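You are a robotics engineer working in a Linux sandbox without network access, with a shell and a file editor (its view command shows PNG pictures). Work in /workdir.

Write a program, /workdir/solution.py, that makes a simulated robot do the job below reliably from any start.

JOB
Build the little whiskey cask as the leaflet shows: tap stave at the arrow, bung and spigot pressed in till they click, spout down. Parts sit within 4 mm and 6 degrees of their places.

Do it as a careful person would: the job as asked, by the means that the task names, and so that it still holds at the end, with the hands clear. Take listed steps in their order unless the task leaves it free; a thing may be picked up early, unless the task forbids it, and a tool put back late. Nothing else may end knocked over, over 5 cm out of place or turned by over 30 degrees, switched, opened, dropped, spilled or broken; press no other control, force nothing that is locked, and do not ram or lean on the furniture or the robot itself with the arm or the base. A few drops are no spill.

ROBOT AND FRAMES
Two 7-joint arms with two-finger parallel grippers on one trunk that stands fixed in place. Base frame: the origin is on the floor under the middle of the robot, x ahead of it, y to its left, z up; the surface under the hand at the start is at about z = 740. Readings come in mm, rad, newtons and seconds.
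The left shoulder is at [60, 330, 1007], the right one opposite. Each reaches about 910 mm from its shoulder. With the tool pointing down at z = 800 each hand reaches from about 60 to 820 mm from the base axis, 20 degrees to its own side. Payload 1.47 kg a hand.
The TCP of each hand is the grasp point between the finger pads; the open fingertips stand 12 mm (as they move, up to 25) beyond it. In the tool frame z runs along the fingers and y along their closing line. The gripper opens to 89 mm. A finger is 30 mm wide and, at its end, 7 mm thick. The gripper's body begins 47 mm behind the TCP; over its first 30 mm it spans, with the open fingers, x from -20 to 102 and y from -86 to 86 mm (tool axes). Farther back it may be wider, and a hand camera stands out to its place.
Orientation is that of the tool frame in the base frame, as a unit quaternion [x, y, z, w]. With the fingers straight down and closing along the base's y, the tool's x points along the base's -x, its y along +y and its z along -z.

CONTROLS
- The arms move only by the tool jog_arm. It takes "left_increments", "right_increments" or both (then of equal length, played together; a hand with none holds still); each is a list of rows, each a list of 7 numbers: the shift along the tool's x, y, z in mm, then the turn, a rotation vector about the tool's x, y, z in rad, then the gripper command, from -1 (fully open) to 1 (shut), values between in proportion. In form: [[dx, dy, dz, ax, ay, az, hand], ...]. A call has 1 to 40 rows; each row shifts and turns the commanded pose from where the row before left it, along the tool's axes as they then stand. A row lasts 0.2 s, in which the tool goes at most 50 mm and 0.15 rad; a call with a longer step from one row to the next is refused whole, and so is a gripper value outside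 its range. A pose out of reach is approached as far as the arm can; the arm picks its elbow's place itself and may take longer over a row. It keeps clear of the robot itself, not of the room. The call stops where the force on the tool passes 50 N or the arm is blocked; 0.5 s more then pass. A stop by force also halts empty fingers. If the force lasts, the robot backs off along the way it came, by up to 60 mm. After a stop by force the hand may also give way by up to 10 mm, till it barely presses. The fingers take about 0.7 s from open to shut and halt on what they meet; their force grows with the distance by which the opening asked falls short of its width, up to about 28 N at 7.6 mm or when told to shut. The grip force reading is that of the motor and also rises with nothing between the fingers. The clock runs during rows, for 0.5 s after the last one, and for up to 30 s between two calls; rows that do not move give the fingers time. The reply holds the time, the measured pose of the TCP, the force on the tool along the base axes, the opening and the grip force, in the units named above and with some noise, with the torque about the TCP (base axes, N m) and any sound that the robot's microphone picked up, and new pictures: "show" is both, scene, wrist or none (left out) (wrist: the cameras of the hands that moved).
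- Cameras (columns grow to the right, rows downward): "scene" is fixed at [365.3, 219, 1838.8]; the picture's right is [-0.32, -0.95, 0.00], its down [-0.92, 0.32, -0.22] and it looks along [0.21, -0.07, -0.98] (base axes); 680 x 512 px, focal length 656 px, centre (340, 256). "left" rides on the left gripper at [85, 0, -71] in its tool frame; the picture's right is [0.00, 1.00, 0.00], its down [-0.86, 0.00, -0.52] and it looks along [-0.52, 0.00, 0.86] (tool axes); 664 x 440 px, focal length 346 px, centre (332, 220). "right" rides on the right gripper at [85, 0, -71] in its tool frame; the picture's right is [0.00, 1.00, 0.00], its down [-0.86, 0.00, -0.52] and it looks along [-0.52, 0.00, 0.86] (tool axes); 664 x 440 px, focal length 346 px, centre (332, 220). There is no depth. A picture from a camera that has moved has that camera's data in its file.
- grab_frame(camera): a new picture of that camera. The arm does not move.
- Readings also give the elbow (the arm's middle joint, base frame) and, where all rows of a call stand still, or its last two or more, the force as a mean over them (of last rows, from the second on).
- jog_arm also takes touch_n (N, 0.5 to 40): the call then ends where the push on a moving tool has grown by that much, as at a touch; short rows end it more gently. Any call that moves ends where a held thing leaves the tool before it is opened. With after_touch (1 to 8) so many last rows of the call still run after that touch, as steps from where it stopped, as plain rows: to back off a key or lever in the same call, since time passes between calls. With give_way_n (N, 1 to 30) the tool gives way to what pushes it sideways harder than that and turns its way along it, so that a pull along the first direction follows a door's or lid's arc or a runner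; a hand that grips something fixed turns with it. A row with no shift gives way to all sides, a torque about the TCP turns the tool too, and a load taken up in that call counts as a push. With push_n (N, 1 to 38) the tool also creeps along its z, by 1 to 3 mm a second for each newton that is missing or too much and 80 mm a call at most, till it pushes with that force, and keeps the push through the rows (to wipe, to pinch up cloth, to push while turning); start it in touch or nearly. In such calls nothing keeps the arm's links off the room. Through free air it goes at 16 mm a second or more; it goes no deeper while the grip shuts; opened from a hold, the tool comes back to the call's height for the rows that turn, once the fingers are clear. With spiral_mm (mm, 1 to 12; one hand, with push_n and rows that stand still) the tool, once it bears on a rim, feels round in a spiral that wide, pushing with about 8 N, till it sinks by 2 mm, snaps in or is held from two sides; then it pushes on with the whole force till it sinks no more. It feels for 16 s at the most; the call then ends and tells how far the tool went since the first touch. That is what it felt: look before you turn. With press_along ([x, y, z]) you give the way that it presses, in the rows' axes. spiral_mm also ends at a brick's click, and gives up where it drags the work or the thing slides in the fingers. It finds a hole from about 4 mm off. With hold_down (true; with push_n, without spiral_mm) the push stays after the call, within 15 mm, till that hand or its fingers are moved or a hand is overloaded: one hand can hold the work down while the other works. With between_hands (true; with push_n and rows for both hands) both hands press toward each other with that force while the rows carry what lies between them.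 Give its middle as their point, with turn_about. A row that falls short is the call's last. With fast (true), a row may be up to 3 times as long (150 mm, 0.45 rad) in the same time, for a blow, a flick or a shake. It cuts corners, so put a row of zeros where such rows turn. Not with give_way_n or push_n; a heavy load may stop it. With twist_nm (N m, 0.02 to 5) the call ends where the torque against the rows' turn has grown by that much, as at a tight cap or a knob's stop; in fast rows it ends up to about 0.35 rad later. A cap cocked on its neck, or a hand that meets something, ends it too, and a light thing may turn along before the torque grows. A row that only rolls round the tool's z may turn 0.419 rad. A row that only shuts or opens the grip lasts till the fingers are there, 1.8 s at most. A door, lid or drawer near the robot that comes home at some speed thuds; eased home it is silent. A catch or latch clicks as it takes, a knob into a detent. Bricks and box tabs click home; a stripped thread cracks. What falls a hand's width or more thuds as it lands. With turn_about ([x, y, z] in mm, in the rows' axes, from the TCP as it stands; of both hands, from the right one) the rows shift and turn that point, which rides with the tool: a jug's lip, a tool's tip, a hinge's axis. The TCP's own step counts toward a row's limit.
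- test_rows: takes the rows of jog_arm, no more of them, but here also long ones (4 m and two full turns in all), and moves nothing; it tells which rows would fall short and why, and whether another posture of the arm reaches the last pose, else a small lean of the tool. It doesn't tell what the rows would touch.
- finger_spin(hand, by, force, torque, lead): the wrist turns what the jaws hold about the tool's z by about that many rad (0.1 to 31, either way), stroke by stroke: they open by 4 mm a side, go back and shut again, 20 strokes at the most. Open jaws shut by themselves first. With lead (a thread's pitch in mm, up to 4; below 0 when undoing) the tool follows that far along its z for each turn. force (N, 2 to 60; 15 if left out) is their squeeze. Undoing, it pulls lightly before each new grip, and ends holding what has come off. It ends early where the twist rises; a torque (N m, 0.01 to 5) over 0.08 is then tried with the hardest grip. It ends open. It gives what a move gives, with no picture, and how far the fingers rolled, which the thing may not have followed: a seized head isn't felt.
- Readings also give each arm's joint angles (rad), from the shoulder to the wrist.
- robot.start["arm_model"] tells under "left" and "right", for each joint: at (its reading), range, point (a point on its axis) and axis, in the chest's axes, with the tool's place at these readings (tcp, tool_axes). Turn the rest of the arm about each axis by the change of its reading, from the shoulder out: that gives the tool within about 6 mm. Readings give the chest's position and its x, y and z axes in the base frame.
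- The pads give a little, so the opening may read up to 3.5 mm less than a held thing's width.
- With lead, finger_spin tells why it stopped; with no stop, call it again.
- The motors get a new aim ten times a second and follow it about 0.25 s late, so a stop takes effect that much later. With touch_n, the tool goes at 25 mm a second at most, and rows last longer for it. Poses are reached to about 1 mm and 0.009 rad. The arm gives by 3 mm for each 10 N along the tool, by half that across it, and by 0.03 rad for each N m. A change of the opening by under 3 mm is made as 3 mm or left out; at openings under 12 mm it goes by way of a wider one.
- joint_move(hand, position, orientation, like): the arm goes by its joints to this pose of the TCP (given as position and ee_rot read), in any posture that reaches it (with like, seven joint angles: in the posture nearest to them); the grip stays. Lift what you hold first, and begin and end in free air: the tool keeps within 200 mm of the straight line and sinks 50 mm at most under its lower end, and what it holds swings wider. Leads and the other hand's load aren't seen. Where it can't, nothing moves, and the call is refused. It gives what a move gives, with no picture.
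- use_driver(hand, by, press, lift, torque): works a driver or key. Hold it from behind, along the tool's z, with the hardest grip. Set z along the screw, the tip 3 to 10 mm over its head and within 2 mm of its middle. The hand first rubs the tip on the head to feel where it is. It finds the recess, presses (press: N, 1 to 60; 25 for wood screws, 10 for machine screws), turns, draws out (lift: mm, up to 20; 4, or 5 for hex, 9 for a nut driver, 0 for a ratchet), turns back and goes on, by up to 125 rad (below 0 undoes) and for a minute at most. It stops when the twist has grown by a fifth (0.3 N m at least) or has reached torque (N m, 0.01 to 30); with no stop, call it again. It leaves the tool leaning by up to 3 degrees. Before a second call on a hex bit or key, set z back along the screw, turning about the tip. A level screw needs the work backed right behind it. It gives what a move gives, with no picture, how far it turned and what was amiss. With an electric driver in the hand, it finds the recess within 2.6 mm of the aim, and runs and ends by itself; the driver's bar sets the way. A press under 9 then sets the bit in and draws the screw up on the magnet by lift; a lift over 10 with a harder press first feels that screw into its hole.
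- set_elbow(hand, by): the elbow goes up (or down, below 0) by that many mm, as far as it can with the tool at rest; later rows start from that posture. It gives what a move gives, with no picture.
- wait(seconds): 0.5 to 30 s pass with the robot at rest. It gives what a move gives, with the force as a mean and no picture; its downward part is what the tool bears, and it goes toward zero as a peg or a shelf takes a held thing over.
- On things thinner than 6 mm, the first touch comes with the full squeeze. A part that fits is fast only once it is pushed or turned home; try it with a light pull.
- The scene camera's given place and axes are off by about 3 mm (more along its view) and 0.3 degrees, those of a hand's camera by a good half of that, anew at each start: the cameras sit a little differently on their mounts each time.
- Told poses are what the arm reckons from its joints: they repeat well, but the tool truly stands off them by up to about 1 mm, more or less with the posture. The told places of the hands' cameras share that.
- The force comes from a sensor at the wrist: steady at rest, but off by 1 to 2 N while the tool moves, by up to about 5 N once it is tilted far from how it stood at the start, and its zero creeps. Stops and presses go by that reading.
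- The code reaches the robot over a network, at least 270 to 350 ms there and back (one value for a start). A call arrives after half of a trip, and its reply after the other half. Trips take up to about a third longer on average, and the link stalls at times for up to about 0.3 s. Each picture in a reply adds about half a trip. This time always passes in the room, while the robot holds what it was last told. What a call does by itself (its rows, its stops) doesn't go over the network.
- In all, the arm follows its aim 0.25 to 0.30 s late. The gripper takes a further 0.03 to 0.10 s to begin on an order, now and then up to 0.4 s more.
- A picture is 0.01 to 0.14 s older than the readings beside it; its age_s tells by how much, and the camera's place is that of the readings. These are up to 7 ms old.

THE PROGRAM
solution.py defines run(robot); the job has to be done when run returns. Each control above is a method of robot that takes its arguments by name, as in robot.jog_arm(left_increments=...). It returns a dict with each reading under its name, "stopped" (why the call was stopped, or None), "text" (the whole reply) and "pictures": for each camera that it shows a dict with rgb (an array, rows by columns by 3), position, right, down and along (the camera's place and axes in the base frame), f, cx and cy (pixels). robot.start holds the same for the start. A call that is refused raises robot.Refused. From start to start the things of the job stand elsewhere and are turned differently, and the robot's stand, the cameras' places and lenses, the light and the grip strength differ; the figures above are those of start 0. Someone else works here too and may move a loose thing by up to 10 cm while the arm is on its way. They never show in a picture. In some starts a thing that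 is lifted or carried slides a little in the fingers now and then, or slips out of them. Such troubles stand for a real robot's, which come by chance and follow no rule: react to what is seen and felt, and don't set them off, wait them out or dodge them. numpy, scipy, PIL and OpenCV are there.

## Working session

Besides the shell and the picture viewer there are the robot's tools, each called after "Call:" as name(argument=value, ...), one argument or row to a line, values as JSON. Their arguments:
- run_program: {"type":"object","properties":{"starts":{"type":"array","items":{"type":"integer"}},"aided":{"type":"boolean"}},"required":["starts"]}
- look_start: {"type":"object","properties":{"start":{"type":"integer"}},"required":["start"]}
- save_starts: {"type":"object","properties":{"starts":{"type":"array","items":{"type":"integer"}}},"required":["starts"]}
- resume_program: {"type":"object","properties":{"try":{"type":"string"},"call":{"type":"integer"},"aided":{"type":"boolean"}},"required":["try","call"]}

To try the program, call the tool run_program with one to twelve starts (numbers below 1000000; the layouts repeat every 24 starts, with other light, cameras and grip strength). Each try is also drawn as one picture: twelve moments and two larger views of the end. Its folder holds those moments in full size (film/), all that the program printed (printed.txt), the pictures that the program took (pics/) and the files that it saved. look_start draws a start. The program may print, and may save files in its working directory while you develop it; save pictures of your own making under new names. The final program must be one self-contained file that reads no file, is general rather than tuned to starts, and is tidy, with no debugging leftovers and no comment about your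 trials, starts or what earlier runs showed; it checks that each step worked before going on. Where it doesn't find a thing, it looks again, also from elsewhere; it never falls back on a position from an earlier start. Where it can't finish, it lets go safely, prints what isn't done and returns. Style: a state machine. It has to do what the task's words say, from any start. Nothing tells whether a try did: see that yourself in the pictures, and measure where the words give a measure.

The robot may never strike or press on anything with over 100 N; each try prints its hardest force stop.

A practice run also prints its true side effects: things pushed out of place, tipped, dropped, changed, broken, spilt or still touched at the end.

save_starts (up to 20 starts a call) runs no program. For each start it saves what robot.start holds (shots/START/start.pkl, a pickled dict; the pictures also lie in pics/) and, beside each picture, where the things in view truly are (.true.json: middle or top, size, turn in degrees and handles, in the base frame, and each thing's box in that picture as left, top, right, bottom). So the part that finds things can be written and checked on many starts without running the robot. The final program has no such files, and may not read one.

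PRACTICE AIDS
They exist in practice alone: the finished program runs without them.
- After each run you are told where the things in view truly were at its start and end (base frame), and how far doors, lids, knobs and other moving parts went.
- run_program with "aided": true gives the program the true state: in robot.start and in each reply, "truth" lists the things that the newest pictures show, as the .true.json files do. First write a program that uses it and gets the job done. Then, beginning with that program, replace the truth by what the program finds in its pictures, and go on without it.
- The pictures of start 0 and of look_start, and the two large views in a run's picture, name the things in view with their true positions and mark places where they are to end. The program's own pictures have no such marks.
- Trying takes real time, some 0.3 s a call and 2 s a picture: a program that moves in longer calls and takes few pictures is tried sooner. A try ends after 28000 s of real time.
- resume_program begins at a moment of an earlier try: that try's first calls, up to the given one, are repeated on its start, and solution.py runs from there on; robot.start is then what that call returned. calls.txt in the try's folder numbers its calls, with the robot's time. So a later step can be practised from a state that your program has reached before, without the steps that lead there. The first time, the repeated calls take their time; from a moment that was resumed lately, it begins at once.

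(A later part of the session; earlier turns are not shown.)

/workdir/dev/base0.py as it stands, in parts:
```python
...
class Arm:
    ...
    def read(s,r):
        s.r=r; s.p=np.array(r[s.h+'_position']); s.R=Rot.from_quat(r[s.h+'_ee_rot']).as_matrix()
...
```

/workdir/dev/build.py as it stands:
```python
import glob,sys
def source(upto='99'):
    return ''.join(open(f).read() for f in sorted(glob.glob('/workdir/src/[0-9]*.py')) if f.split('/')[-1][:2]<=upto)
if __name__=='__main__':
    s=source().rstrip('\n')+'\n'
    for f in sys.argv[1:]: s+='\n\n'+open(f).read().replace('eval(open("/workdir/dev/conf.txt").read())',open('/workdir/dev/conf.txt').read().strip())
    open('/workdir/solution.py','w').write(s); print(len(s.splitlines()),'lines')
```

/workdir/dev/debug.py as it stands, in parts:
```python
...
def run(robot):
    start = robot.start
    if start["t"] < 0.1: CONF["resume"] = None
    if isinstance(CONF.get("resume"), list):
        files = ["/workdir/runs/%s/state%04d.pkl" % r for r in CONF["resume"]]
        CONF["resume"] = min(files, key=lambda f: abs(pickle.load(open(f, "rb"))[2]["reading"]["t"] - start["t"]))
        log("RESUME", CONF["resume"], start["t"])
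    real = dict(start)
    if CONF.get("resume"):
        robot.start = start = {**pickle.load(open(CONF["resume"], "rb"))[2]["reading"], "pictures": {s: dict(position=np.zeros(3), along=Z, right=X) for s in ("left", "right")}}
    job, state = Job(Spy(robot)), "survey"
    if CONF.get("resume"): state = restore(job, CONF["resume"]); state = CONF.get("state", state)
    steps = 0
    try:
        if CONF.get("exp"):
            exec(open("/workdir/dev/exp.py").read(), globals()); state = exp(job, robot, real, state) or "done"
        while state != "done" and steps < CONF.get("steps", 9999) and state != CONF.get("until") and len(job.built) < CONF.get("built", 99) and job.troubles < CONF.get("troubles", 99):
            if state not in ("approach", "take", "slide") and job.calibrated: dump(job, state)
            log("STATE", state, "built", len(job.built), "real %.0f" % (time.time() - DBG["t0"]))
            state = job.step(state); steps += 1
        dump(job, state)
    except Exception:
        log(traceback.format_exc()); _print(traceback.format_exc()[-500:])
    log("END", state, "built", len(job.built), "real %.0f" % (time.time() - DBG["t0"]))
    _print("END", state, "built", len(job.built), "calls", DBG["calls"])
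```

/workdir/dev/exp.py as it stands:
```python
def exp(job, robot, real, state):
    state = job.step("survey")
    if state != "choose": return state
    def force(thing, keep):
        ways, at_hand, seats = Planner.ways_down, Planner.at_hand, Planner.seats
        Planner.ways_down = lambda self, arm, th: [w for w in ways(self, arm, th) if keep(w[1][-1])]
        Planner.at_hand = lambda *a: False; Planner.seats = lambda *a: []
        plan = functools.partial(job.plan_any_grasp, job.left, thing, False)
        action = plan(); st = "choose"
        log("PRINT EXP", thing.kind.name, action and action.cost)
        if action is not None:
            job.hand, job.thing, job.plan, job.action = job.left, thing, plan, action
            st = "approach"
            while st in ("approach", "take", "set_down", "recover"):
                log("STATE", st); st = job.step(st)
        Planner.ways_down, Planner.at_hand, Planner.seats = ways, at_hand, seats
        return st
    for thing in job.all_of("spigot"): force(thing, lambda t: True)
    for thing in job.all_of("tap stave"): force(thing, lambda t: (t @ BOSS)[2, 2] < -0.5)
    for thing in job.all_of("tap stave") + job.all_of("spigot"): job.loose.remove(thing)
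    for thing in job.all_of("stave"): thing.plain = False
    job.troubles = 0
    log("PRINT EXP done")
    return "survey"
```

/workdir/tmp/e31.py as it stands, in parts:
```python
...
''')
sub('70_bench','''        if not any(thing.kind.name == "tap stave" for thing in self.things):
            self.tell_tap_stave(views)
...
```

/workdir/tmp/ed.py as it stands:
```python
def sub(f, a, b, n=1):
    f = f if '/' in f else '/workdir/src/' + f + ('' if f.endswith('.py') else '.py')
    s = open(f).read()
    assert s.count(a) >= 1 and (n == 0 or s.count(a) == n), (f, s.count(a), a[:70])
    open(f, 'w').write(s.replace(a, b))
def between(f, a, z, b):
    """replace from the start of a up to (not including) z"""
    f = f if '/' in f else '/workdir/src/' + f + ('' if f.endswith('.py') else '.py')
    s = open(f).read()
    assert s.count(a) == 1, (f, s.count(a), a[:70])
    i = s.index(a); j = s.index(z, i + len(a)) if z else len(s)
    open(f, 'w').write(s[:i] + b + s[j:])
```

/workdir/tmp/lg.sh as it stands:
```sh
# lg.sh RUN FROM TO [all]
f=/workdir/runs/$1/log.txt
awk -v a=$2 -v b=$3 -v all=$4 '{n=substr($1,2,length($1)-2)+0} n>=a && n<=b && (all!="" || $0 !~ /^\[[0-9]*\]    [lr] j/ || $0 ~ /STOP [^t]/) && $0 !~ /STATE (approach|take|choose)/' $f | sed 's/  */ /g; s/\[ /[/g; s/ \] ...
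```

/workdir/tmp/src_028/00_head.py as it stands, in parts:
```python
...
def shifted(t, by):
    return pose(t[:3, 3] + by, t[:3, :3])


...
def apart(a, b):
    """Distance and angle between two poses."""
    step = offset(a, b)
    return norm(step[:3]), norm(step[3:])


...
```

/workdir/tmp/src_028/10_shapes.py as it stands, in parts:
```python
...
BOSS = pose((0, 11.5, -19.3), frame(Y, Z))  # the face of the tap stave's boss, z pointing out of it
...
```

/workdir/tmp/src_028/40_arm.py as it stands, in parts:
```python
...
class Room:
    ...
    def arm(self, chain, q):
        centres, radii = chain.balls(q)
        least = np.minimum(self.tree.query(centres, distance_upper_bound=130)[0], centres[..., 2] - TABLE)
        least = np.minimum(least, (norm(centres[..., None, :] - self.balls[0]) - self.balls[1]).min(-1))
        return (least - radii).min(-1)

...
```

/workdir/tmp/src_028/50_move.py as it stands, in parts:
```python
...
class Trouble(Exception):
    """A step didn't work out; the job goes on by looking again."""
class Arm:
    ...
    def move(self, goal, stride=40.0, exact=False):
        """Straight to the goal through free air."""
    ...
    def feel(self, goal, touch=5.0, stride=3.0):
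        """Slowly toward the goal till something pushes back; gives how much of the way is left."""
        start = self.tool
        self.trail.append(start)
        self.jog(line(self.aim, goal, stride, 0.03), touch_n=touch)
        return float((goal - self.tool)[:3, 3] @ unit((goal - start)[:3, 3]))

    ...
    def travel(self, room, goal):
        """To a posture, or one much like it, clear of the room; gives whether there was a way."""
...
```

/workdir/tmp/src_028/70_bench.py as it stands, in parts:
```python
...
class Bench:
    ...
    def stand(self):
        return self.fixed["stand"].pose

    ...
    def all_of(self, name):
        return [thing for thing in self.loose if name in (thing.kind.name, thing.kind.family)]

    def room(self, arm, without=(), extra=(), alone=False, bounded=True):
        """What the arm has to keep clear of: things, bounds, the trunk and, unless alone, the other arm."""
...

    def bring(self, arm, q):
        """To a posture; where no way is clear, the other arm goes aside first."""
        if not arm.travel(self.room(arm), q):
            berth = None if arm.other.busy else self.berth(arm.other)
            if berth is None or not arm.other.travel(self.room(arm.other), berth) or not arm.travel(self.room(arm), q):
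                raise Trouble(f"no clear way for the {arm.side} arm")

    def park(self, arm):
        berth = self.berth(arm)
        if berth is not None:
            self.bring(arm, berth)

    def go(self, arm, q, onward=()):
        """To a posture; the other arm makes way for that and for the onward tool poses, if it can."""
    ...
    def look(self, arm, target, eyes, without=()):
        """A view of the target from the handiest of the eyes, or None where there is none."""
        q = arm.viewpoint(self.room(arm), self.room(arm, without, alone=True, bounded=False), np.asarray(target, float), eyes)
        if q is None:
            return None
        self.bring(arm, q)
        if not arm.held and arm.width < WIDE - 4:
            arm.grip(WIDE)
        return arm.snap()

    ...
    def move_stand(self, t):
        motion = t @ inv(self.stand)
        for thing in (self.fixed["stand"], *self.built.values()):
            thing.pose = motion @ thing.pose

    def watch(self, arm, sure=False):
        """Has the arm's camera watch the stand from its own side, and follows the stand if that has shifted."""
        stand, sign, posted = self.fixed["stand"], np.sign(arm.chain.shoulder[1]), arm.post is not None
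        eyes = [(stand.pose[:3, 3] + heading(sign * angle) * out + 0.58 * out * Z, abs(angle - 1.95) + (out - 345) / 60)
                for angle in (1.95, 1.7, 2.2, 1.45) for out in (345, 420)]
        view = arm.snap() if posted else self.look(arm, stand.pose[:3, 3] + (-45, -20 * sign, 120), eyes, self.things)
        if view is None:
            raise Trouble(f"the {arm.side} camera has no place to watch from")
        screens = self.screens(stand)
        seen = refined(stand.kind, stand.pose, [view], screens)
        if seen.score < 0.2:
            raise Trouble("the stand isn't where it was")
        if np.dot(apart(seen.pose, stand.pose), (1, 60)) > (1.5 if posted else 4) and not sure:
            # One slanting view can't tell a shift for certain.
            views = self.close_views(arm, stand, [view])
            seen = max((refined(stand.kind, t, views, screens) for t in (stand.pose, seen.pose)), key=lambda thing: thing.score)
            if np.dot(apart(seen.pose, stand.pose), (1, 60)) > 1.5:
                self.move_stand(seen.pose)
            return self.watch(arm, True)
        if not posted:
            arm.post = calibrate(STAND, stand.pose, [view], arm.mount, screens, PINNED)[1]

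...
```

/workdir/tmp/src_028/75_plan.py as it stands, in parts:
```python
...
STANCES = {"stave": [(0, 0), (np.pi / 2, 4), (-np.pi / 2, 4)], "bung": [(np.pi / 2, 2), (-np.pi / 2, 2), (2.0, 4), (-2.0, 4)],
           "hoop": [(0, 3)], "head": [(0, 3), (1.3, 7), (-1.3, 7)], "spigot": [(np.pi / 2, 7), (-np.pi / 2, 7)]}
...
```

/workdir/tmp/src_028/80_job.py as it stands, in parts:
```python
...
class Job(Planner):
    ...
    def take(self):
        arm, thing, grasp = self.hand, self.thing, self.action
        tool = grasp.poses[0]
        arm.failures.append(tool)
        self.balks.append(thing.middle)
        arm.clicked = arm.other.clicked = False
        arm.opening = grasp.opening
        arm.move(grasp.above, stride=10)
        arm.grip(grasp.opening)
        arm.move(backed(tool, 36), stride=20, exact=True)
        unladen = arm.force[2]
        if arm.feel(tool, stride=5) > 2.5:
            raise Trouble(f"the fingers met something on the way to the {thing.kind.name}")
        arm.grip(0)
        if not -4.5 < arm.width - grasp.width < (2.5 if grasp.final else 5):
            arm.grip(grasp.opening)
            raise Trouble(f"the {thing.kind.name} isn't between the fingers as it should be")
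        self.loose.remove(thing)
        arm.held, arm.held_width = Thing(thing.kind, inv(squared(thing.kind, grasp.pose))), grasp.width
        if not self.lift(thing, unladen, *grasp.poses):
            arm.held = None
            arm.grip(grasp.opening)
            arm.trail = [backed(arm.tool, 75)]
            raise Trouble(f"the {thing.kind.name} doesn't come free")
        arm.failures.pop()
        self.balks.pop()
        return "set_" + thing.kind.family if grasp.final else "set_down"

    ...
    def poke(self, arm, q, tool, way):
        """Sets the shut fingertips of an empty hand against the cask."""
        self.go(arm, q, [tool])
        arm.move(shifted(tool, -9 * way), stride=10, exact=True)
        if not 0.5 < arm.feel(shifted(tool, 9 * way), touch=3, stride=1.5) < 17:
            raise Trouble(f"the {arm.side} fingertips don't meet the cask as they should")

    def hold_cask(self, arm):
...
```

```bash
cd /workdir; W=150 bash tmp/lg.sh 028_start463 78 104 all | head -50; echo ...; W=150 bash tmp/lg.sh 028_start463 1345 1383 all | head -60
```

```text
[78] l jog_ 8 T [457.6 363.7 867.1] w 27.9 F [0.7 -0.2 0.1] t 189.7
[78] feel left 0.1
[79] l jog_ 1 [457.7 363.9 867.4] w 11.7 F [-0.3 0. 0.4] t 191.1
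[80] l jog_ 10 [470.6 365.3 893.4] w 11.7 F [0.4 -0.2 -0.4] t 193.9
[81] l jog_ 3 [454.5 363.1 940.5] w 11.7 F [0.2 0. -0.8] t 195.3
[81] STATE set_stave built 0 real 340
[82] l join 0 [593.4 62.4 1037.] w 11.7 F [0.6 -0.1 -0.5] t 200.1
[83] r join 0 [435.9 -151.7 952.] w 88.9 F [-0.1 0. 0.5] t 203.0
[85] r join 0 [488.9 31. 854.1] w 88.9 F [-0.2 -0.1 0.7] t 206.5
[87] r jog_ 7 [431.1 -13.9 922.2] w 88.9 F [0. 0. 0.7] t 209.7
[87] PRINT set_stave: no clear way for the right arm
[87] STATE recover built 0 real 360
[87] STATE set_stave built 0 real 360
[88] r join 0 [419.6 -430.2 1030.] w 88.9 F [-0.2 0.1 0.7] t 213.2
[89] l jog_ 1 [593.3 62. 1037.8] w 11.7 F [0.7 -0.3 -0.3] t 214.2
[90] r join 0 [436.5 -151.5 951.6] w 88.9 F [-0.1 0.1 0.6] t 217.1
[92] r join 0 [490. 30. 854.2] w 88.9 F [0.2 -0.1 0.6] t 220.6
[94] r jog_ 7 [430.6 -13.8 921.1] w 88.9 F [-0.2 -0.1 0.4] t 223.8
[94] PRINT set_stave: no clear way for the right arm
[94] STATE recover built 0 real 375
[94] STATE set_stave built 0 real 375
[95] r join 0 [420. -429.8 1029.7] w 88.9 F [-0.3 0.1 0.4] t 227.4
[96] l jog_ 1 [593.1 61.8 1037.] w 11.7 F [0.3 -0.3 -0.4] t 228.5
[97] r join 0 [436.3 -151.6 951.5] w 88.9 F [-0.1 0. 0.6] t 231.4
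[99] r join 0 [512.4 -160.3 857.9] w 88.9 F [0. -0.3 0.8] t 234.3
[100] r join 0 [489.5 29.8 854.1] w 88.9 F [0. -0.2 0.8] t 236.8
[102] r jog_ 7 [431.2 -14.8 922.] w 88.9 F [0. 0.1 0.8] t 240.8
[102] PRINT set_stave: no clear way for the right arm
[102] STATE recover built 0 real 391
[102] STATE set_down built 0 real 391
[103] l join 0 [342.4 281. 908.] w 11.7 F [0.7 -0.2 -0.4] t 245.6
[104] r join 0 [464.4 -126.9 884.2] w 88.9 F [0.2 -0.2 0.6] t 247.5
...
[1345] l jog_ 4 [646.2 64.7 826.6] w 16.1 F [0.7 1.2 0.2] t 2555.0 stops so far=1, the hardest at 50 N
[1347] load 0.71 [-0.1 0. 0.1 0.1 0.1 0.1] ERR [1. 2. 1.2]
[1347] sighted True [-0. -0.1 0.3 0. -0. 0.]
[1348] l jog_ 1 [645.7 64.9 827.6] w 16.1 F [0.6 1.4 0.1] t 2557.2 stops so far=1, the hardest at 50 N
[1349] l jog_ 11 T [636.6 64.6 828.4] w 16.1 F [2.5 1.2 -0.4] t 2559.5 STOP touch stops so far=1, the hardest at 50 N
[1349] feel left 12.3
[1350] l jog_ 1 [646.6 64.3 826.] w 16.1 F [0.7 1.3 -0.1] t 2561.2 stops so far=1, the hardest at 50 N
[1351] l jog_ 1 [646.5 64.3 825.6] w 16.1 F [0.7 1.2 -0.1] t 2562.2 stops so far=1, the hardest at 50 N
[1352] l jog_ 1 [646.5 64.4 826.5] w 16.1 F [0.8 1.2 -0.1] t 2563.3 stops so far=1, the hardest at 50 N
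[1354] load 0.71 [-0. -0.1 0.1 0. 0.1 0.2] ERR [1.2 1.4 0.3]
[1354] sighted True [-0.7 -0.6 0.4 -0. -0. -0.]
[1355] l jog_ 1 [644.5 63.7 828.4] w 16.1 F [0.8 1.2 0.1] t 2565.4 stops so far=1, the hardest at 50 N
[1356] l jog_ 1 [644.7 63.6 829.3] w 16.1 F [0.8 1.3 0.] t 2566.4 stops so far=1, the hardest at 50 N
[1357] l jog_ 11 T [623. 63.4 828.6] w 16.1 F [1.4 -0.3 0.] t 2570.2 stops so far=1, the hardest at 50 N
[1357] feel left -0.7
[1358] r jog_ 1 [439.3 -150.1 951.8] w 0.0 F [0.2 -0.4 -0.1] t 2571.8 stops so far=1, the hardest at 50 N
[1358] poke right [524. 55. 946.] along [0.82 0.48 -0.31] way [-0. -0. -1.]
[1359] r join 0 [535.1 -97.1 942.7] w 0.0 F [-0.3 -0.6 0.2] t 2575.6 stops so far=1, the hardest at 50 N
[1360] r join 0 [547.9 -22. 982.] w 0.0 F [0. -0.7 0.] t 2577.3 stops so far=1, the hardest at 50 N
[1361] r join 0 [540.2 19.5 1010.3] w 0.0 F [-0.1 -0.7 -0.2] t 2578.8 stops so far=1, the hardest at 50 N
[1362] r join 0 [533.3 38.1 1026.7] w 0.0 F [-0.1 -0.4 0.] t 2580.2 stops so far=1, the hardest at 50 N
[1362] PRINT set_spigot: joint_move was refused: it found no way there; nothing moved
[1362] STATE recover built 13 real 3444
[1363] l jog_ 10 [671.3 66.6 852.2] w 16.1 F [1. 1.3 0.1] t 2583.3 stops so far=1, the hardest at 50 N
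[1363] STATE set_spigot built 13 real 3449
[1364] r join 0 [420. -430.6 1029.7] w 0.0 F [0. -0.3 -0.3] t 2587.6 stops so far=1, the hardest at 50 N
[1365] l jog_ 1 [669.1 65.1 852.9] w 16.1 F [0.7 1.3 0.2] t 2588.8 stops so far=1, the hardest at 50 N
[1366] r join 0 [438.7 -149.2 952.2] w 0.0 F [-0.1 -0.3 -0.3] t 2591.6 stops so far=1, the hardest at 50 N
[1367] r jog_ 1 [438.9 -149.7 951.9] w 88.9 F [0. -0.4 -0.3] t 2593.2 stops so far=1, the hardest at 50 N
[1370] load 0.70 [-0.1 0.1 0.1 0.1 -0.8 -0.4] ERR [0.9 2.1 1.3]
[1370] sighted False [0. 0. 0. 0. 0. 0.]
[1371] l jog_ 4 [645.7 64.8 827.] w 16.1 F [0.5 1.4 0.3] t 2596.3 stops so far=1, the hardest at 50 N
[1373] load 0.70 [0.2 0. 0.1 0. 1.2 0.] ERR [0.7 2. 0.1]
[1373] sighted True [-0.6 0.1 0.2 0. 0. 0.]
[1374] l jog_ 1 [644.6 65.2 827.6] w 16.1 F [0.7 1.1 0.1] t 2598.3 stops so far=1, the hardest at 50 N
[1375] l jog_ 1 [644.6 65.2 827.6] w 16.1 F [0.6 1.2 0.2] t 2599.3 stops so far=1, the hardest at 50 N
[1376] l jog_ 1 [645.3 64.3 827.2] w 16.1 F [0.6 1.3 0.] t 2600.3 stops so far=1, the hardest at 50 N
[1377] l jog_ 11 T [623.6 63.9 827.6] w 16.1 F [1.2 0.8 0.4] t 2603.2 stops so far=1, the hardest at 50 N
[1377] feel left -0.2
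[1378] r jog_ 1 [439. -149.8 951.8] w 0.0 F [-0.2 -0.4 -0.2] t 2605.2 stops so far=1, the hardest at 50 N
[1378] poke right [524. 55. 946.] along [0.82 0.48 -0.31] way [-0. -0. -1.]
[1379] r join 0 [534.6 -97. 942.4] w 0.0 F [-0.2 -0.3 -0.1] t 2609.0 stops so far=1, the hardest at 50 N
[1380] r join 0 [547.3 -22.2 982.] w 0.0 F [0. -0.5 0.2] t 2610.7 stops so far=1, the hardest at 50 N
[1381] r join 0 [540.5 18.7 1010.] w 0.0 F [-0.1 -0.3 0.2] t 2612.2 stops so far=1, the hardest at 50 N
[1382] r join 0 [533.6 36.9 1027.5] w 0.0 F [0. -0.4 0.] t 2613.6 stops so far=1, the hardest at 50 N
[1382] PRINT set_spigot: joint_move was refused: it found no way there; nothing moved
[1382] STATE recover built 13 real 3538
[1383] l jog_ 6 [672. 66.8 851.] w 16.1 F [0.8 1.3 0.3] t 2616.1 stops so far=1, the hardest at 50 N
[1383] STATE set_spigot built 13 real 3544
```

```bash
cd /workdir; grep -n "stand moved\|camera" runs/028_start463/log.txt | cut -c1-170; W=150 bash tmp/lg.sh 028_start463 985 1045 | head -50; echo; W=150 bash tmp/lg.sh 028_start457 880 945 | grep -v "^\[[0-9]*\] [a-z]* [a-z ]*0\.[0-9]* \[" | head -40
```

```text
35:[30] camera left [-1.2  0.5  1.2 -0.7  0.3  0.5] told [-0.9  0.6  0.9 -0.  -0.   0. ] stand [538.13  61.7  740.  ] 0.3357857300531258
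36:[30] stand moved [-1.6  1.4 -0.   0.  -0.   0. ]
41:[37] camera right [-1.1  1.  -2.8 -2.  -1.8 -0.6] told [-0.4 -0.3  0.6 -0.1 -0.  -0. ] stand [538.    61.19 740.  ] 0.3003183668539482
967:[745] stand moved [ 0.7 -0.8  0.  -0.  -0.  -0.5]
1553:[1251] stand moved [ 1.8  3.2  0.   0.  -0.   0.4]
1807:[1483] stand moved [-2.5 -2.6 -0.  -0.   0.   0. ]
[989] feel left 0.0
[992] STATE set_stave built 7 real 2653
[997] load 0.65 [-1.6 -0.1 0.4 0.3 0.6 0.5] ERR [1.6 1.4 -0.8]
[1001] feel left 4.7
[1001] PRINT set_stave: the stave met something on its way down
[1001] STATE recover built 7 real 2669
[1002] STATE set_stave built 7 real 2673
[1006] load 0.65 [0.2 -0.1 -0.6 0.3 0.3 -0.2] ERR [2. 2.4 -0.4]
[1010] feel left 5.4
[1010] PRINT set_stave: the stave met something on its way down
[1010] STATE recover built 7 real 2688
[1011] STATE set_stave built 7 real 2692
[1015] load 0.63 [0.2 -0.1 -0. 0.3 0.3 -0.4] ERR [1.8 1.6 0.2]
[1019] feel left 5.8
[1019] PRINT set_stave: the stave met something on its way down
[1019] STATE recover built 7 real 2707
[1020] STATE set_down built 7 real 2711
[1025] load 0.68 [-1.3 -0.3 1.9 0.3 -1.2 -0.] ERR [1. 1.5 -1.]
[1029] load 0.65 [-0.2 -0.1 0.1 0.1 0.1 0.2] ERR [1. 2.3 -1.1]
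[1031] feel left -0.5
[1035] refit oak stave True 0.68 [402.3 259.8 802.6] tilt 0.4 [2.6 -0.8 1.4 0.1 -0.3 -0.7] ERR [1.3 1.8 0.6]
[1040] refit oak stave True 0.71 [401.6 259.6 802.6] tilt 0.2 [-0.6 -0.2 0. -0. 0.5 0.7] ERR [0.6 1.6 0.6]
[1040] TAKE left oak stave [402. 260. 803.] tilt 0 cost 1.8 final 1 width 11.5 open 27.5 at [0. -2.7 60.4] way [0. 0. -1.] down 0
[1044] feel left -0.5

[883] feel left 3.3
[888] refit spigot False 0.00 [571.8 321.1 762.] tilt 55.1 [0. 0. 0. 0. 0. 0.] ERR [-0.2 -5.9 -6.]
[888] PRINT seek spigot
[893] PRINT choose: no spigot can be taken
[893] STATE recover built 13 real 2093
[893] STATE survey built 13 real 2093
[917] recheck spigot True [574. 326. 770.] [-0.3 0.6 1. -0.5 -0.6 0.2]
[917] missing [] strays 0
[917] PRINT choose: no spigot can be taken
[917] STATE recover built 13 real 2151
[917] STATE survey built 13 real 2151
[940] missing [] strays 0
[944] refit spigot True 0.76 [573.7 326. 768.] tilt 8.9 [0.6 -0.6 -0.5 -0.2 -0.5 -0.] ERR [1.7 -1. 0.]
[944] TAKE left spigot [574. 326. 768.] tilt 9 cost 2.1 final 1 width 15.6 open 31.6 at [-24.9 0. 21.9] way [0.28 0. -0.96] down 7
```

```bash
cd /workdir; cat tmp/st.py; W=150 bash tmp/lg.sh 028_start463 1228 1256 all | head -40; sed -n 1,140p src/20_view.py | grep -n "def \|class " ; sed -n 140,253p src/20_view.py
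```

```text
"""load a dumped state into a dry job"""
from dry import *
def state(run,n):
    r=Fake();j=Job(r);r.job=j;r.state=None
    st,_,d,arms,fixed,loose,built=pickle.load(open('/workdir/runs/%s/state%04d.pkl'%(run,n),'rb'));un=lambda p:Thing(KINDS[p[0]],p[1],p[2])
    j.left.reading.update(d.pop("reading")); j.hand=getattr(j,d.pop("hand")); j.action=Grasp(SAME,0,0,d.pop("final"))
    j.__dict__.update(d); j.home=d.get("home",{12:d.get("bung_home",12 in built),13:13 in built}); j.fixed={p[0]:un(p) for p in fixed}; j.loose=[un(p) for p in loose]; j.built={k:un(p) for k,p in built.items()}
    j.set_bounds()
    for a in (j.left,j.right):
        a.camera,a.mount,a.post,a.aim,a.opening,held,a.held_width=arms[a.side][:7]; a.held=held and un(held)
    return j,st
def view(run,n):
    d=pickle.load(open('/workdir/runs/%s/v%03d.pkl'%(run,n),'rb'));t=d['told'];rgb=cv2.imdecode(d['png'],1)
    c=d.get('lens') or LENS(run,d['side'])
    v=View(dict(position=t[:3,3],along=t[:3,2],right=t[:3,0],rgb=rgb,f=c[0],cx=c[1],cy=c[2]),inv(t)@d['pose'],[d['screens']]);v.rgb=rgb;v.d=d
    return v
def LENS(run,side):
    import json
    for f in sorted(glob.glob('/workdir/runs/%s/pics/*%s*.json'%(run,side))):
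        c=json.load(open(f));return c['f'],c['cx'],c['cy']
def views(run,a,b):
    ns=sorted(int(os.path.basename(f)[1:-4]) for f in glob.glob('/workdir/runs/%s/v*.pkl'%run));return [view(run,n) for n in ns if a<=n<=b]
def states(run): return sorted(int(os.path.basename(f)[5:-4]) for f in glob.glob('/workdir/runs/%s/state*.pkl'%run))
[1228] r jog_ 1 [538.8 61.6 923.3] w 47.5 F [-1. -0.1 1.6] t 2367.6
[1229] r jog_ 5 [539. 51.1 971.4] w 47.5 F [0.1 0. -0.4] t 2369.6
[1231] refit head True 0.67 [540. 61.4 896.] tilt 0.4 [0.9 0.1 -0.1 -0.2 -0.3 0.5] ERR [1. 1.4 -0.]
[1231] CONFIRM 11 ok ERR [-0.2 0.9 -0.8] stand ERR [2.3 0.9 -0.2]
[1232] r join 0 [421.1 -429.8 1030.3] w 47.5 F [-0.1 -0.1 0.2] t 2375.7
[1233] l join 0 [620.5 91.8 1019.6] w 88.9 F [0.7 1. 0.6] t 2378.6
[1234] l join 0 [675.9 68.9 868.9] w 88.9 F [0.6 1. 0.1] t 2380.1
[1236] l join 0 [627.1 38.8 992.8] w 88.9 F [0.5 1. 0.4] t 2383.8
[1237] l join 0 [680.7 11.2 843.4] w 88.9 F [0.9 0.7 0.8] t 2385.2
[1238] refit bung True 0.69 [676.4 13.4 751.5] tilt 89.7 [0. 0.5 0. 0.4 0.2 -0.2] ERR [1.4 1.4 -0.5]
[1238] TAKE left bung [676. 13. 752.] tilt 90 cost 6.0 final 0 width 23.0 open 39.0 at [0. 15.9 6.5] way [-0. -1. -0.] down 0
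[1239] l jog_ 1 [681. 10.3 842.1] w 39.2 F [0.5 1.2 0.6] t 2389.4
[1240] l jog_ 1 [681. 10.3 842.1] w 39.2 F [0.5 1.2 0.6] t 2390.4
[1241] l jog_ 2 [680.8 10.6 802.8] w 39.2 F [0.7 1. 0.8] t 2391.6
[1242] l jog_ 1 [681. 10.6 803.2] w 39.2 F [0.8 0.8 0.7] t 2392.7
[1243] l jog_ 8 T [681.7 10.7 767.4] w 39.2 F [0.5 1.3 0.6] t 2395.1
[1243] feel left -0.1
[1244] l jog_ 1 [681.7 10.6 767.4] w 23.5 F [0.5 1. 0.6] t 2396.3
[1245] l jog_ 6 [681.5 10.6 792.2] w 23.5 F [0.5 0.8 0.2] t 2398.3
[1246] l jog_ 2 [681.6 10.9 842.3] w 23.5 F [0.8 1. 0.5] t 2399.6
[1246] STATE set_down built 12 real 3084
[1247] l join 0 [400.4 266.2 882.3] w 23.5 F [0.7 1.1 0.5] t 2403.5
[1248] l join 0 [400.3 265.7 812.1] w 23.5 F [0.5 1.1 0.7] t 2404.8
[1249] r join 0 [436.9 -152.4 951.4] w 47.5 F [0.3 -0.1 -0.3] t 2408.4
[1250] r jog_ 1 [436.8 -152.5 951.4] w 88.9 F [0.2 0. -0.1] t 2409.8
[1251] stand moved [1.8 3.2 0. 0. -0. 0.4]
[1252] r jog_ 1 [439.4 -149.7 951.8] w 88.9 F [0.3 -0.3 -0.2] t 2411.4
[1253] PRINT set_down: the stand has moved
[1253] STATE recover built 12 real 3098
[1253] STATE set_down built 12 real 3098
[1255] l jog_ 1 [399.8 266.7 812.1] w 23.5 F [0.6 0.9 0.4] t 2413.5
4:def sample(image, uv):
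14:def blur(image, sigma):
18:def camera_pose(picture):
22:class View:
25:    def __init__(self, picture, mount=np.eye(4), screens=(), bench=None):
53:    def misfit(self, colour):
65:    def nearness(self):
76:    def bench_colour(self, smooth, red, yellow):
86:    def eye(self):
89:    def doubt(self, point):
94:    def project(self, points):
98:    def inside(self, uv, border=3):
101:    def hidden(self, points, quads, depth=1.5):
115:    def mask(self, quads, grow=0):
123:    def shown_edges(self, shape, t, screens=None, bare=False):
133:    def across(self, points, tangents, offsets):
        return np.maximum(0, np.sum(field * doubled[:, None], axis=2)), uv, normal

    def pulls(self, shape, t, shown, reach):
        """How far each shown edge sample is from a picture edge: Jacobian by a nudge of t, misses and weights."""
        k, weights = shown
        points = apply(t, shape.points[k])
        offsets = np.arange(-np.ceil(reach * 2) - 1, np.ceil(reach * 2) + 1.1, 0.75)
        strength, uv, normal = self.across(points, shape.tangents[k] @ t[:3, :3].T, offsets)
        left, mid, right = strength[:, :-2], strength[:, 1:-1], strength[:, 2:]
        merit = (mid >= left) * (mid > right) * mid / (mid + EDGE) * np.exp(-0.5 * (offsets[1:-1] / (1.3 * reach)) ** 2)
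        rows, best = np.arange(len(k)), merit.argmax(1)
        left, mid, right = left[rows, best], mid[rows, best], right[rows, best]
        miss = offsets[best + 1] + 0.375 * np.clip((left - right) / np.minimum(left - 2 * mid + right, -1e-6), -1, 1)
        depth = (points - self.eye) @ self.pose[:3, 2]
        slope = np.c_[normal * self.f, -np.sum(normal * (uv - self.centre), axis=1)] / depth[:, None] @ self.pose[:3, :3].T
        trust = (merit[rows, best] > 0) * mid ** 2 / (mid ** 2 + EDGE ** 2)
        return np.c_[slope, np.cross(points - t[:3, 3], slope)], miss, weights * trust

    def agreement(self, shape, t, shown):
        """The weight of the shown samples that lie on a picture edge."""
        if not len(shown[0]):
            return 0.0
        _, miss, weights = self.pulls(shape, t, shown, 1.0)
        return np.sum(weights * np.exp(-0.5 * (miss / 1.1) ** 2))


EDGE = 0.035
FREE = (30, 30, 30, 0.5, 0.5, 0.5)
FLAT = (30, 30, 0.02, 1e-4, 1e-4, 0.5)
IN_HAND = (3, 0.3, 3, 0.04, 0.1, 0.04)
PINNED = (0.02, 0.02, 0.02, 1e-4, 1e-4, 1e-4)


def best_step(parts, prior, home, reach):
    """A robust least-squares step; parts are (Jacobian, misses, weights, Jacobian by that view's own error)."""
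    slope, miss, weights = (np.concatenate(p) for p in list(zip(*parts))[:3])
    own = block_diag(*(part[3] for part in parts))
    slope, stiffness = np.c_[slope, own], block_diag(prior, np.eye(own.shape[1]))
    step = np.zeros(len(stiffness))
    pull = stiffness @ np.r_[home, step[len(home):]]
    for scale in (reach, 0.6 * reach, 0.5 * reach):
        weighted = slope.T * (weights / (1 + ((miss - slope @ step) / scale) ** 2) / (2 * reach))
        step = np.linalg.solve(weighted @ slope + stiffness, weighted @ miss + pull)
    return step[:len(home)]


def fit(shape, t, views, slack=FREE, reaches=(5, 3, 2, 1.2, 1), screens=None, axes=np.eye(3)):
    """Refines the shape's pose on the views' edges; slack is how far it may stray, along and about the axes.

    Gives the pose, the share of its shown edges that the pictures bear out, and how much of them shows.
    """
    both = np.kron(np.eye(2), axes)
    prior = both @ np.diag(1 / np.square(slack)) @ both.T
    first, shown, shown_at = t, None, None
    for reach in reaches:
        if shown is None or np.dot(apart(t, shown_at), (1, 40)) > 5:
            shown, shown_at = [v.shown_edges(shape, t, screens) for v in views], t
        pulls = [(v, *v.pulls(shape, t, s, reach)) for v, s in zip(views, shown) if len(s[0])]
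        if not pulls:
            return t, 0.0, 0.0
        parts = [(slope, miss, weights, slope[:, :3] @ v.doubt(t[:3, 3])) for v, slope, miss, weights in pulls]
        t = nudged(t, best_step(parts, prior, offset(t, first), reach))
    total = sum(s[1].sum() for s in shown)
    return t, sum(v.agreement(shape, t, s) for v, s in zip(views, shown)) / (total + 1e-6), total


def seen_fingers(views, tool):
    """The shift of the open fingers that suits their edges in the pictures best."""
    def merit(shift):
        return sum(v.agreement(FINGERS, v.told @ pose(shift) @ tool, s) for v, s in zip(views, shown))

    shown, best = [v.shown_edges(FINGERS, v.told @ tool, bare=True) for v in views], np.zeros(3)
    for across, along in ((np.linspace(-3, 3, 13), (-2, 0, 2)), ((-0.3, 0, 0.3), (-0.7, 0, 0.7))):
        best = max(best + grid(across, across, along), key=merit)
    return inv(tool) @ pose(best) @ tool


def calibrate(shape, t, views, mount, screens, slack=FLAT, tool=None):
    """Finds how a hand's camera sits on its mount from views of one thing; gives the thing's pose, the mount and their merit.

    With tool, the pose of the tool in the told camera's frame, the open fingers then serve as a second mark.
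    """
    prior = np.diag(1 / np.square(np.r_[slack, [2.0] * 3, [0.004] * 3, [0.15] * 3, [0.01] * 3]))
    first, fingers, trust = t, np.eye(4), 2 / len(views)
    if tool is not None:
        fits = [calibrate(shape, t, views, shifted(mount, by), screens, slack) for by in [np.zeros(3), *ring(3.5, 0, 4)]]
        t, mount, _ = max(fits, key=lambda found: found[2])
        t, mount, _ = calibrate(shape, t, views, mount, screens, slack)
        fingers = seen_fingers(views[-2:], tool)
    for reach in (5, 3, 2, 1.5, 1.2, 1) if tool is None else (1.5, 1.2, 1, 1):
        parts = []
        for v in views:
            v.pose = v.told @ mount
            marks = [(shape, t, v.shown_edges(shape, t, screens))]
            if tool is not None:
                k, weights = v.shown_edges(FINGERS, v.told @ tool @ fingers, bare=True)
                marks.append((FINGERS, v.told @ tool @ fingers, (k, trust * weights * (FINGERS.points[k, 2] > -24))))
            for mark, at, shown in marks:
                if len(shown[0]):
                    slope, miss, weights = v.pulls(mark, at, shown, reach)
                    lever = slope[:, 3:] + np.cross(at[:3, 3] - v.eye, slope[:, :3])
                    by_mount = -np.c_[slope[:, :3], lever] @ np.kron(np.eye(2), v.told[:3, :3])
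                    by_fingers = slope @ np.kron(np.eye(2), at[:3, :3]) * (mark is FINGERS)
                    slope = slope * (mark is shape)
                    own = slope[:, :3] @ v.doubt(t[:3, 3]) * (len(views) > 1)
                    parts.append((np.c_[slope, by_mount, by_fingers], miss, weights, own))
        if parts:
            step = best_step(parts, prior, np.r_[offset(t, first), offset(mount, SAME), offset(fingers, SAME)], reach)
            t, mount, fingers = nudged(t, step[:6]), nudged(mount, step[6:12]), nudged(fingers, step[12:])
    for v in views:
        v.pose = v.told @ mount
    return t, mount, sum(v.agreement(shape, t, v.shown_edges(shape, t, screens)) for v in views)
```

```bash
cd /workdir; cat > tmp/e32.py <<'EOF'
from ed import *
between('70_bench','    def bring(self, arm, q):','    def park(self, arm):','''    def reach(self, arm, q):
        """To a posture, with the other arm going aside first if need be; gives whether there was a clear way."""
        if arm.travel(self.room(arm), q):
            return True
        berth = None if arm.other.busy else self.berth(arm.other)
        return berth is not None and arm.other.travel(self.room(arm.other), berth) and arm.travel(self.room(arm), q)

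    def bring(self, arm, q):
        if not self.reach(arm, q):
            raise Trouble(f"no clear way for the {arm.side} arm")

''')
sub('70_bench','''        if q is None:
            return None
        self.bring(arm, q)
        if not arm.held and''','''        if q is None or not self.reach(arm, q):
            return None
        if not arm.held and''')
sub('70_bench','''            if np.dot(apart(seen.pose, stand.pose), (1, 60)) > 1.5:
                self.move_stand(seen.pose)
            return self.watch''','''            if np.dot(apart(seen.pose, stand.pose), (1, 60)) > (1.5 if posted or len(views) > 1 else 7):
                self.move_stand(seen.pose)
            return self.watch''')
sub('80_job','''        self.go(arm, q, [tool])
        arm.move(shifted(tool, -9 * way), stride=10, exact=True)
        if not 0.5 < arm.feel(shifted(tool, 9 * way), touch=3, stride=1.5) < 17:
            raise Trouble(f"the {arm.side} fingertips don't meet the cask as they should")
''','''        arm.failures.append(tool)
        self.go(arm, q, [tool])
        arm.move(shifted(tool, -9 * way), stride=10, exact=True)
        if not 0.5 < arm.feel(shifted(tool, 9 * way), touch=3, stride=1.5) < 17:
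            raise Trouble(f"the {arm.side} fingertips don't meet the cask as they should")
        arm.failures.pop()
''')
EOF
cat tmp/ed.py; cd tmp && python3 e32.py; cd ..; grep -n "def reach" -B2 -A16 src/70_bench.py; grep -n "\.reach\b\|reach =" src/*.py | head
```

```text
def sub(f, a, b, n=1):
    f = f if '/' in f else '/workdir/src/' + f + ('' if f.endswith('.py') else '.py')
    s = open(f).read()
    assert s.count(a) >= 1 and (n == 0 or s.count(a) == n), (f, s.count(a), a[:70])
    open(f, 'w').write(s.replace(a, b))
def between(f, a, z, b):
    """replace from the start of a up to (not including) z"""
    f = f if '/' in f else '/workdir/src/' + f + ('' if f.endswith('.py') else '.py')
    s = open(f).read()
    assert s.count(a) == 1, (f, s.count(a), a[:70])
    i = s.index(a); j = s.index(z, i + len(a)) if z else len(s)
    open(f, 'w').write(s[:i] + b + s[j:])
93-        return arm.posture(self.room(arm), pose((420, 430 * np.sign(arm.chain.shoulder[1]), 1030), frame(0.3 * X - Z, X)), near=0)[0]
94-
95:    def reach(self, arm, q):
96-        """To a posture, with the other arm going aside first if need be; gives whether there was a clear way."""
97-        if arm.travel(self.room(arm), q):
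98-            return True
99-        berth = None if arm.other.busy else self.berth(arm.other)
100-        return berth is not None and arm.other.travel(self.room(arm.other), berth) and arm.travel(self.room(arm), q)
101-
102-    def bring(self, arm, q):
103-        if not self.reach(arm, q):
104-            raise Trouble(f"no clear way for the {arm.side} arm")
105-
106-    def park(self, arm):
107-        berth = self.berth(arm)
108-        if berth is not None:
109-            self.bring(arm, berth)
110-
111-    def go(self, arm, q, onward=()):
src/20_view.py:105:        reach = np.sum(normal * corners.mean(1), axis=1)
src/20_view.py:109:        corners, normal, reach = corners[keep], normal[keep], reach[keep]
src/40_arm.py:66:        reach = t[:3, 3] - self.shoulder - hand @ WRIST
src/70_bench.py:103:        if not self.reach(arm, q):
src/70_bench.py:123:        if q is None or not self.reach(arm, q):
src/80_job.py:268:        reach = thing.kind.size / 2 + 50
```

```bash
cd /workdir; python3 - <<'EOF'
s=open('dev/exp.py').read()
s=s.replace('''    for thing in job.all_of("spigot"): force(thing, lambda t: True)
    for thing in job.all_of("tap stave"): force(thing, lambda t: (t @ BOSS)[2, 2] < -0.5)
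    for thing in job.all_of("tap stave") + job.all_of("spigot"): job.loose.remove(thing)
''','''    kept = STANCES["stave"]; STANCES["stave"] = [(0.5, 0), (-0.5, 0)]
    for thing in job.all_of("tap stave"): force(thing, lambda t: (t @ BOSS)[2, 2] < -0.3)
    STANCES["stave"] = kept
    for thing in job.all_of("tap stave"): job.loose.remove(thing)
''')
open('dev/exp.py','w').write(s)
EOF
echo 'dict(exp=True, built=1)' > dev/conf.txt; python3 dev/build.py dev/debug.py
```

```text
2953 lines
```

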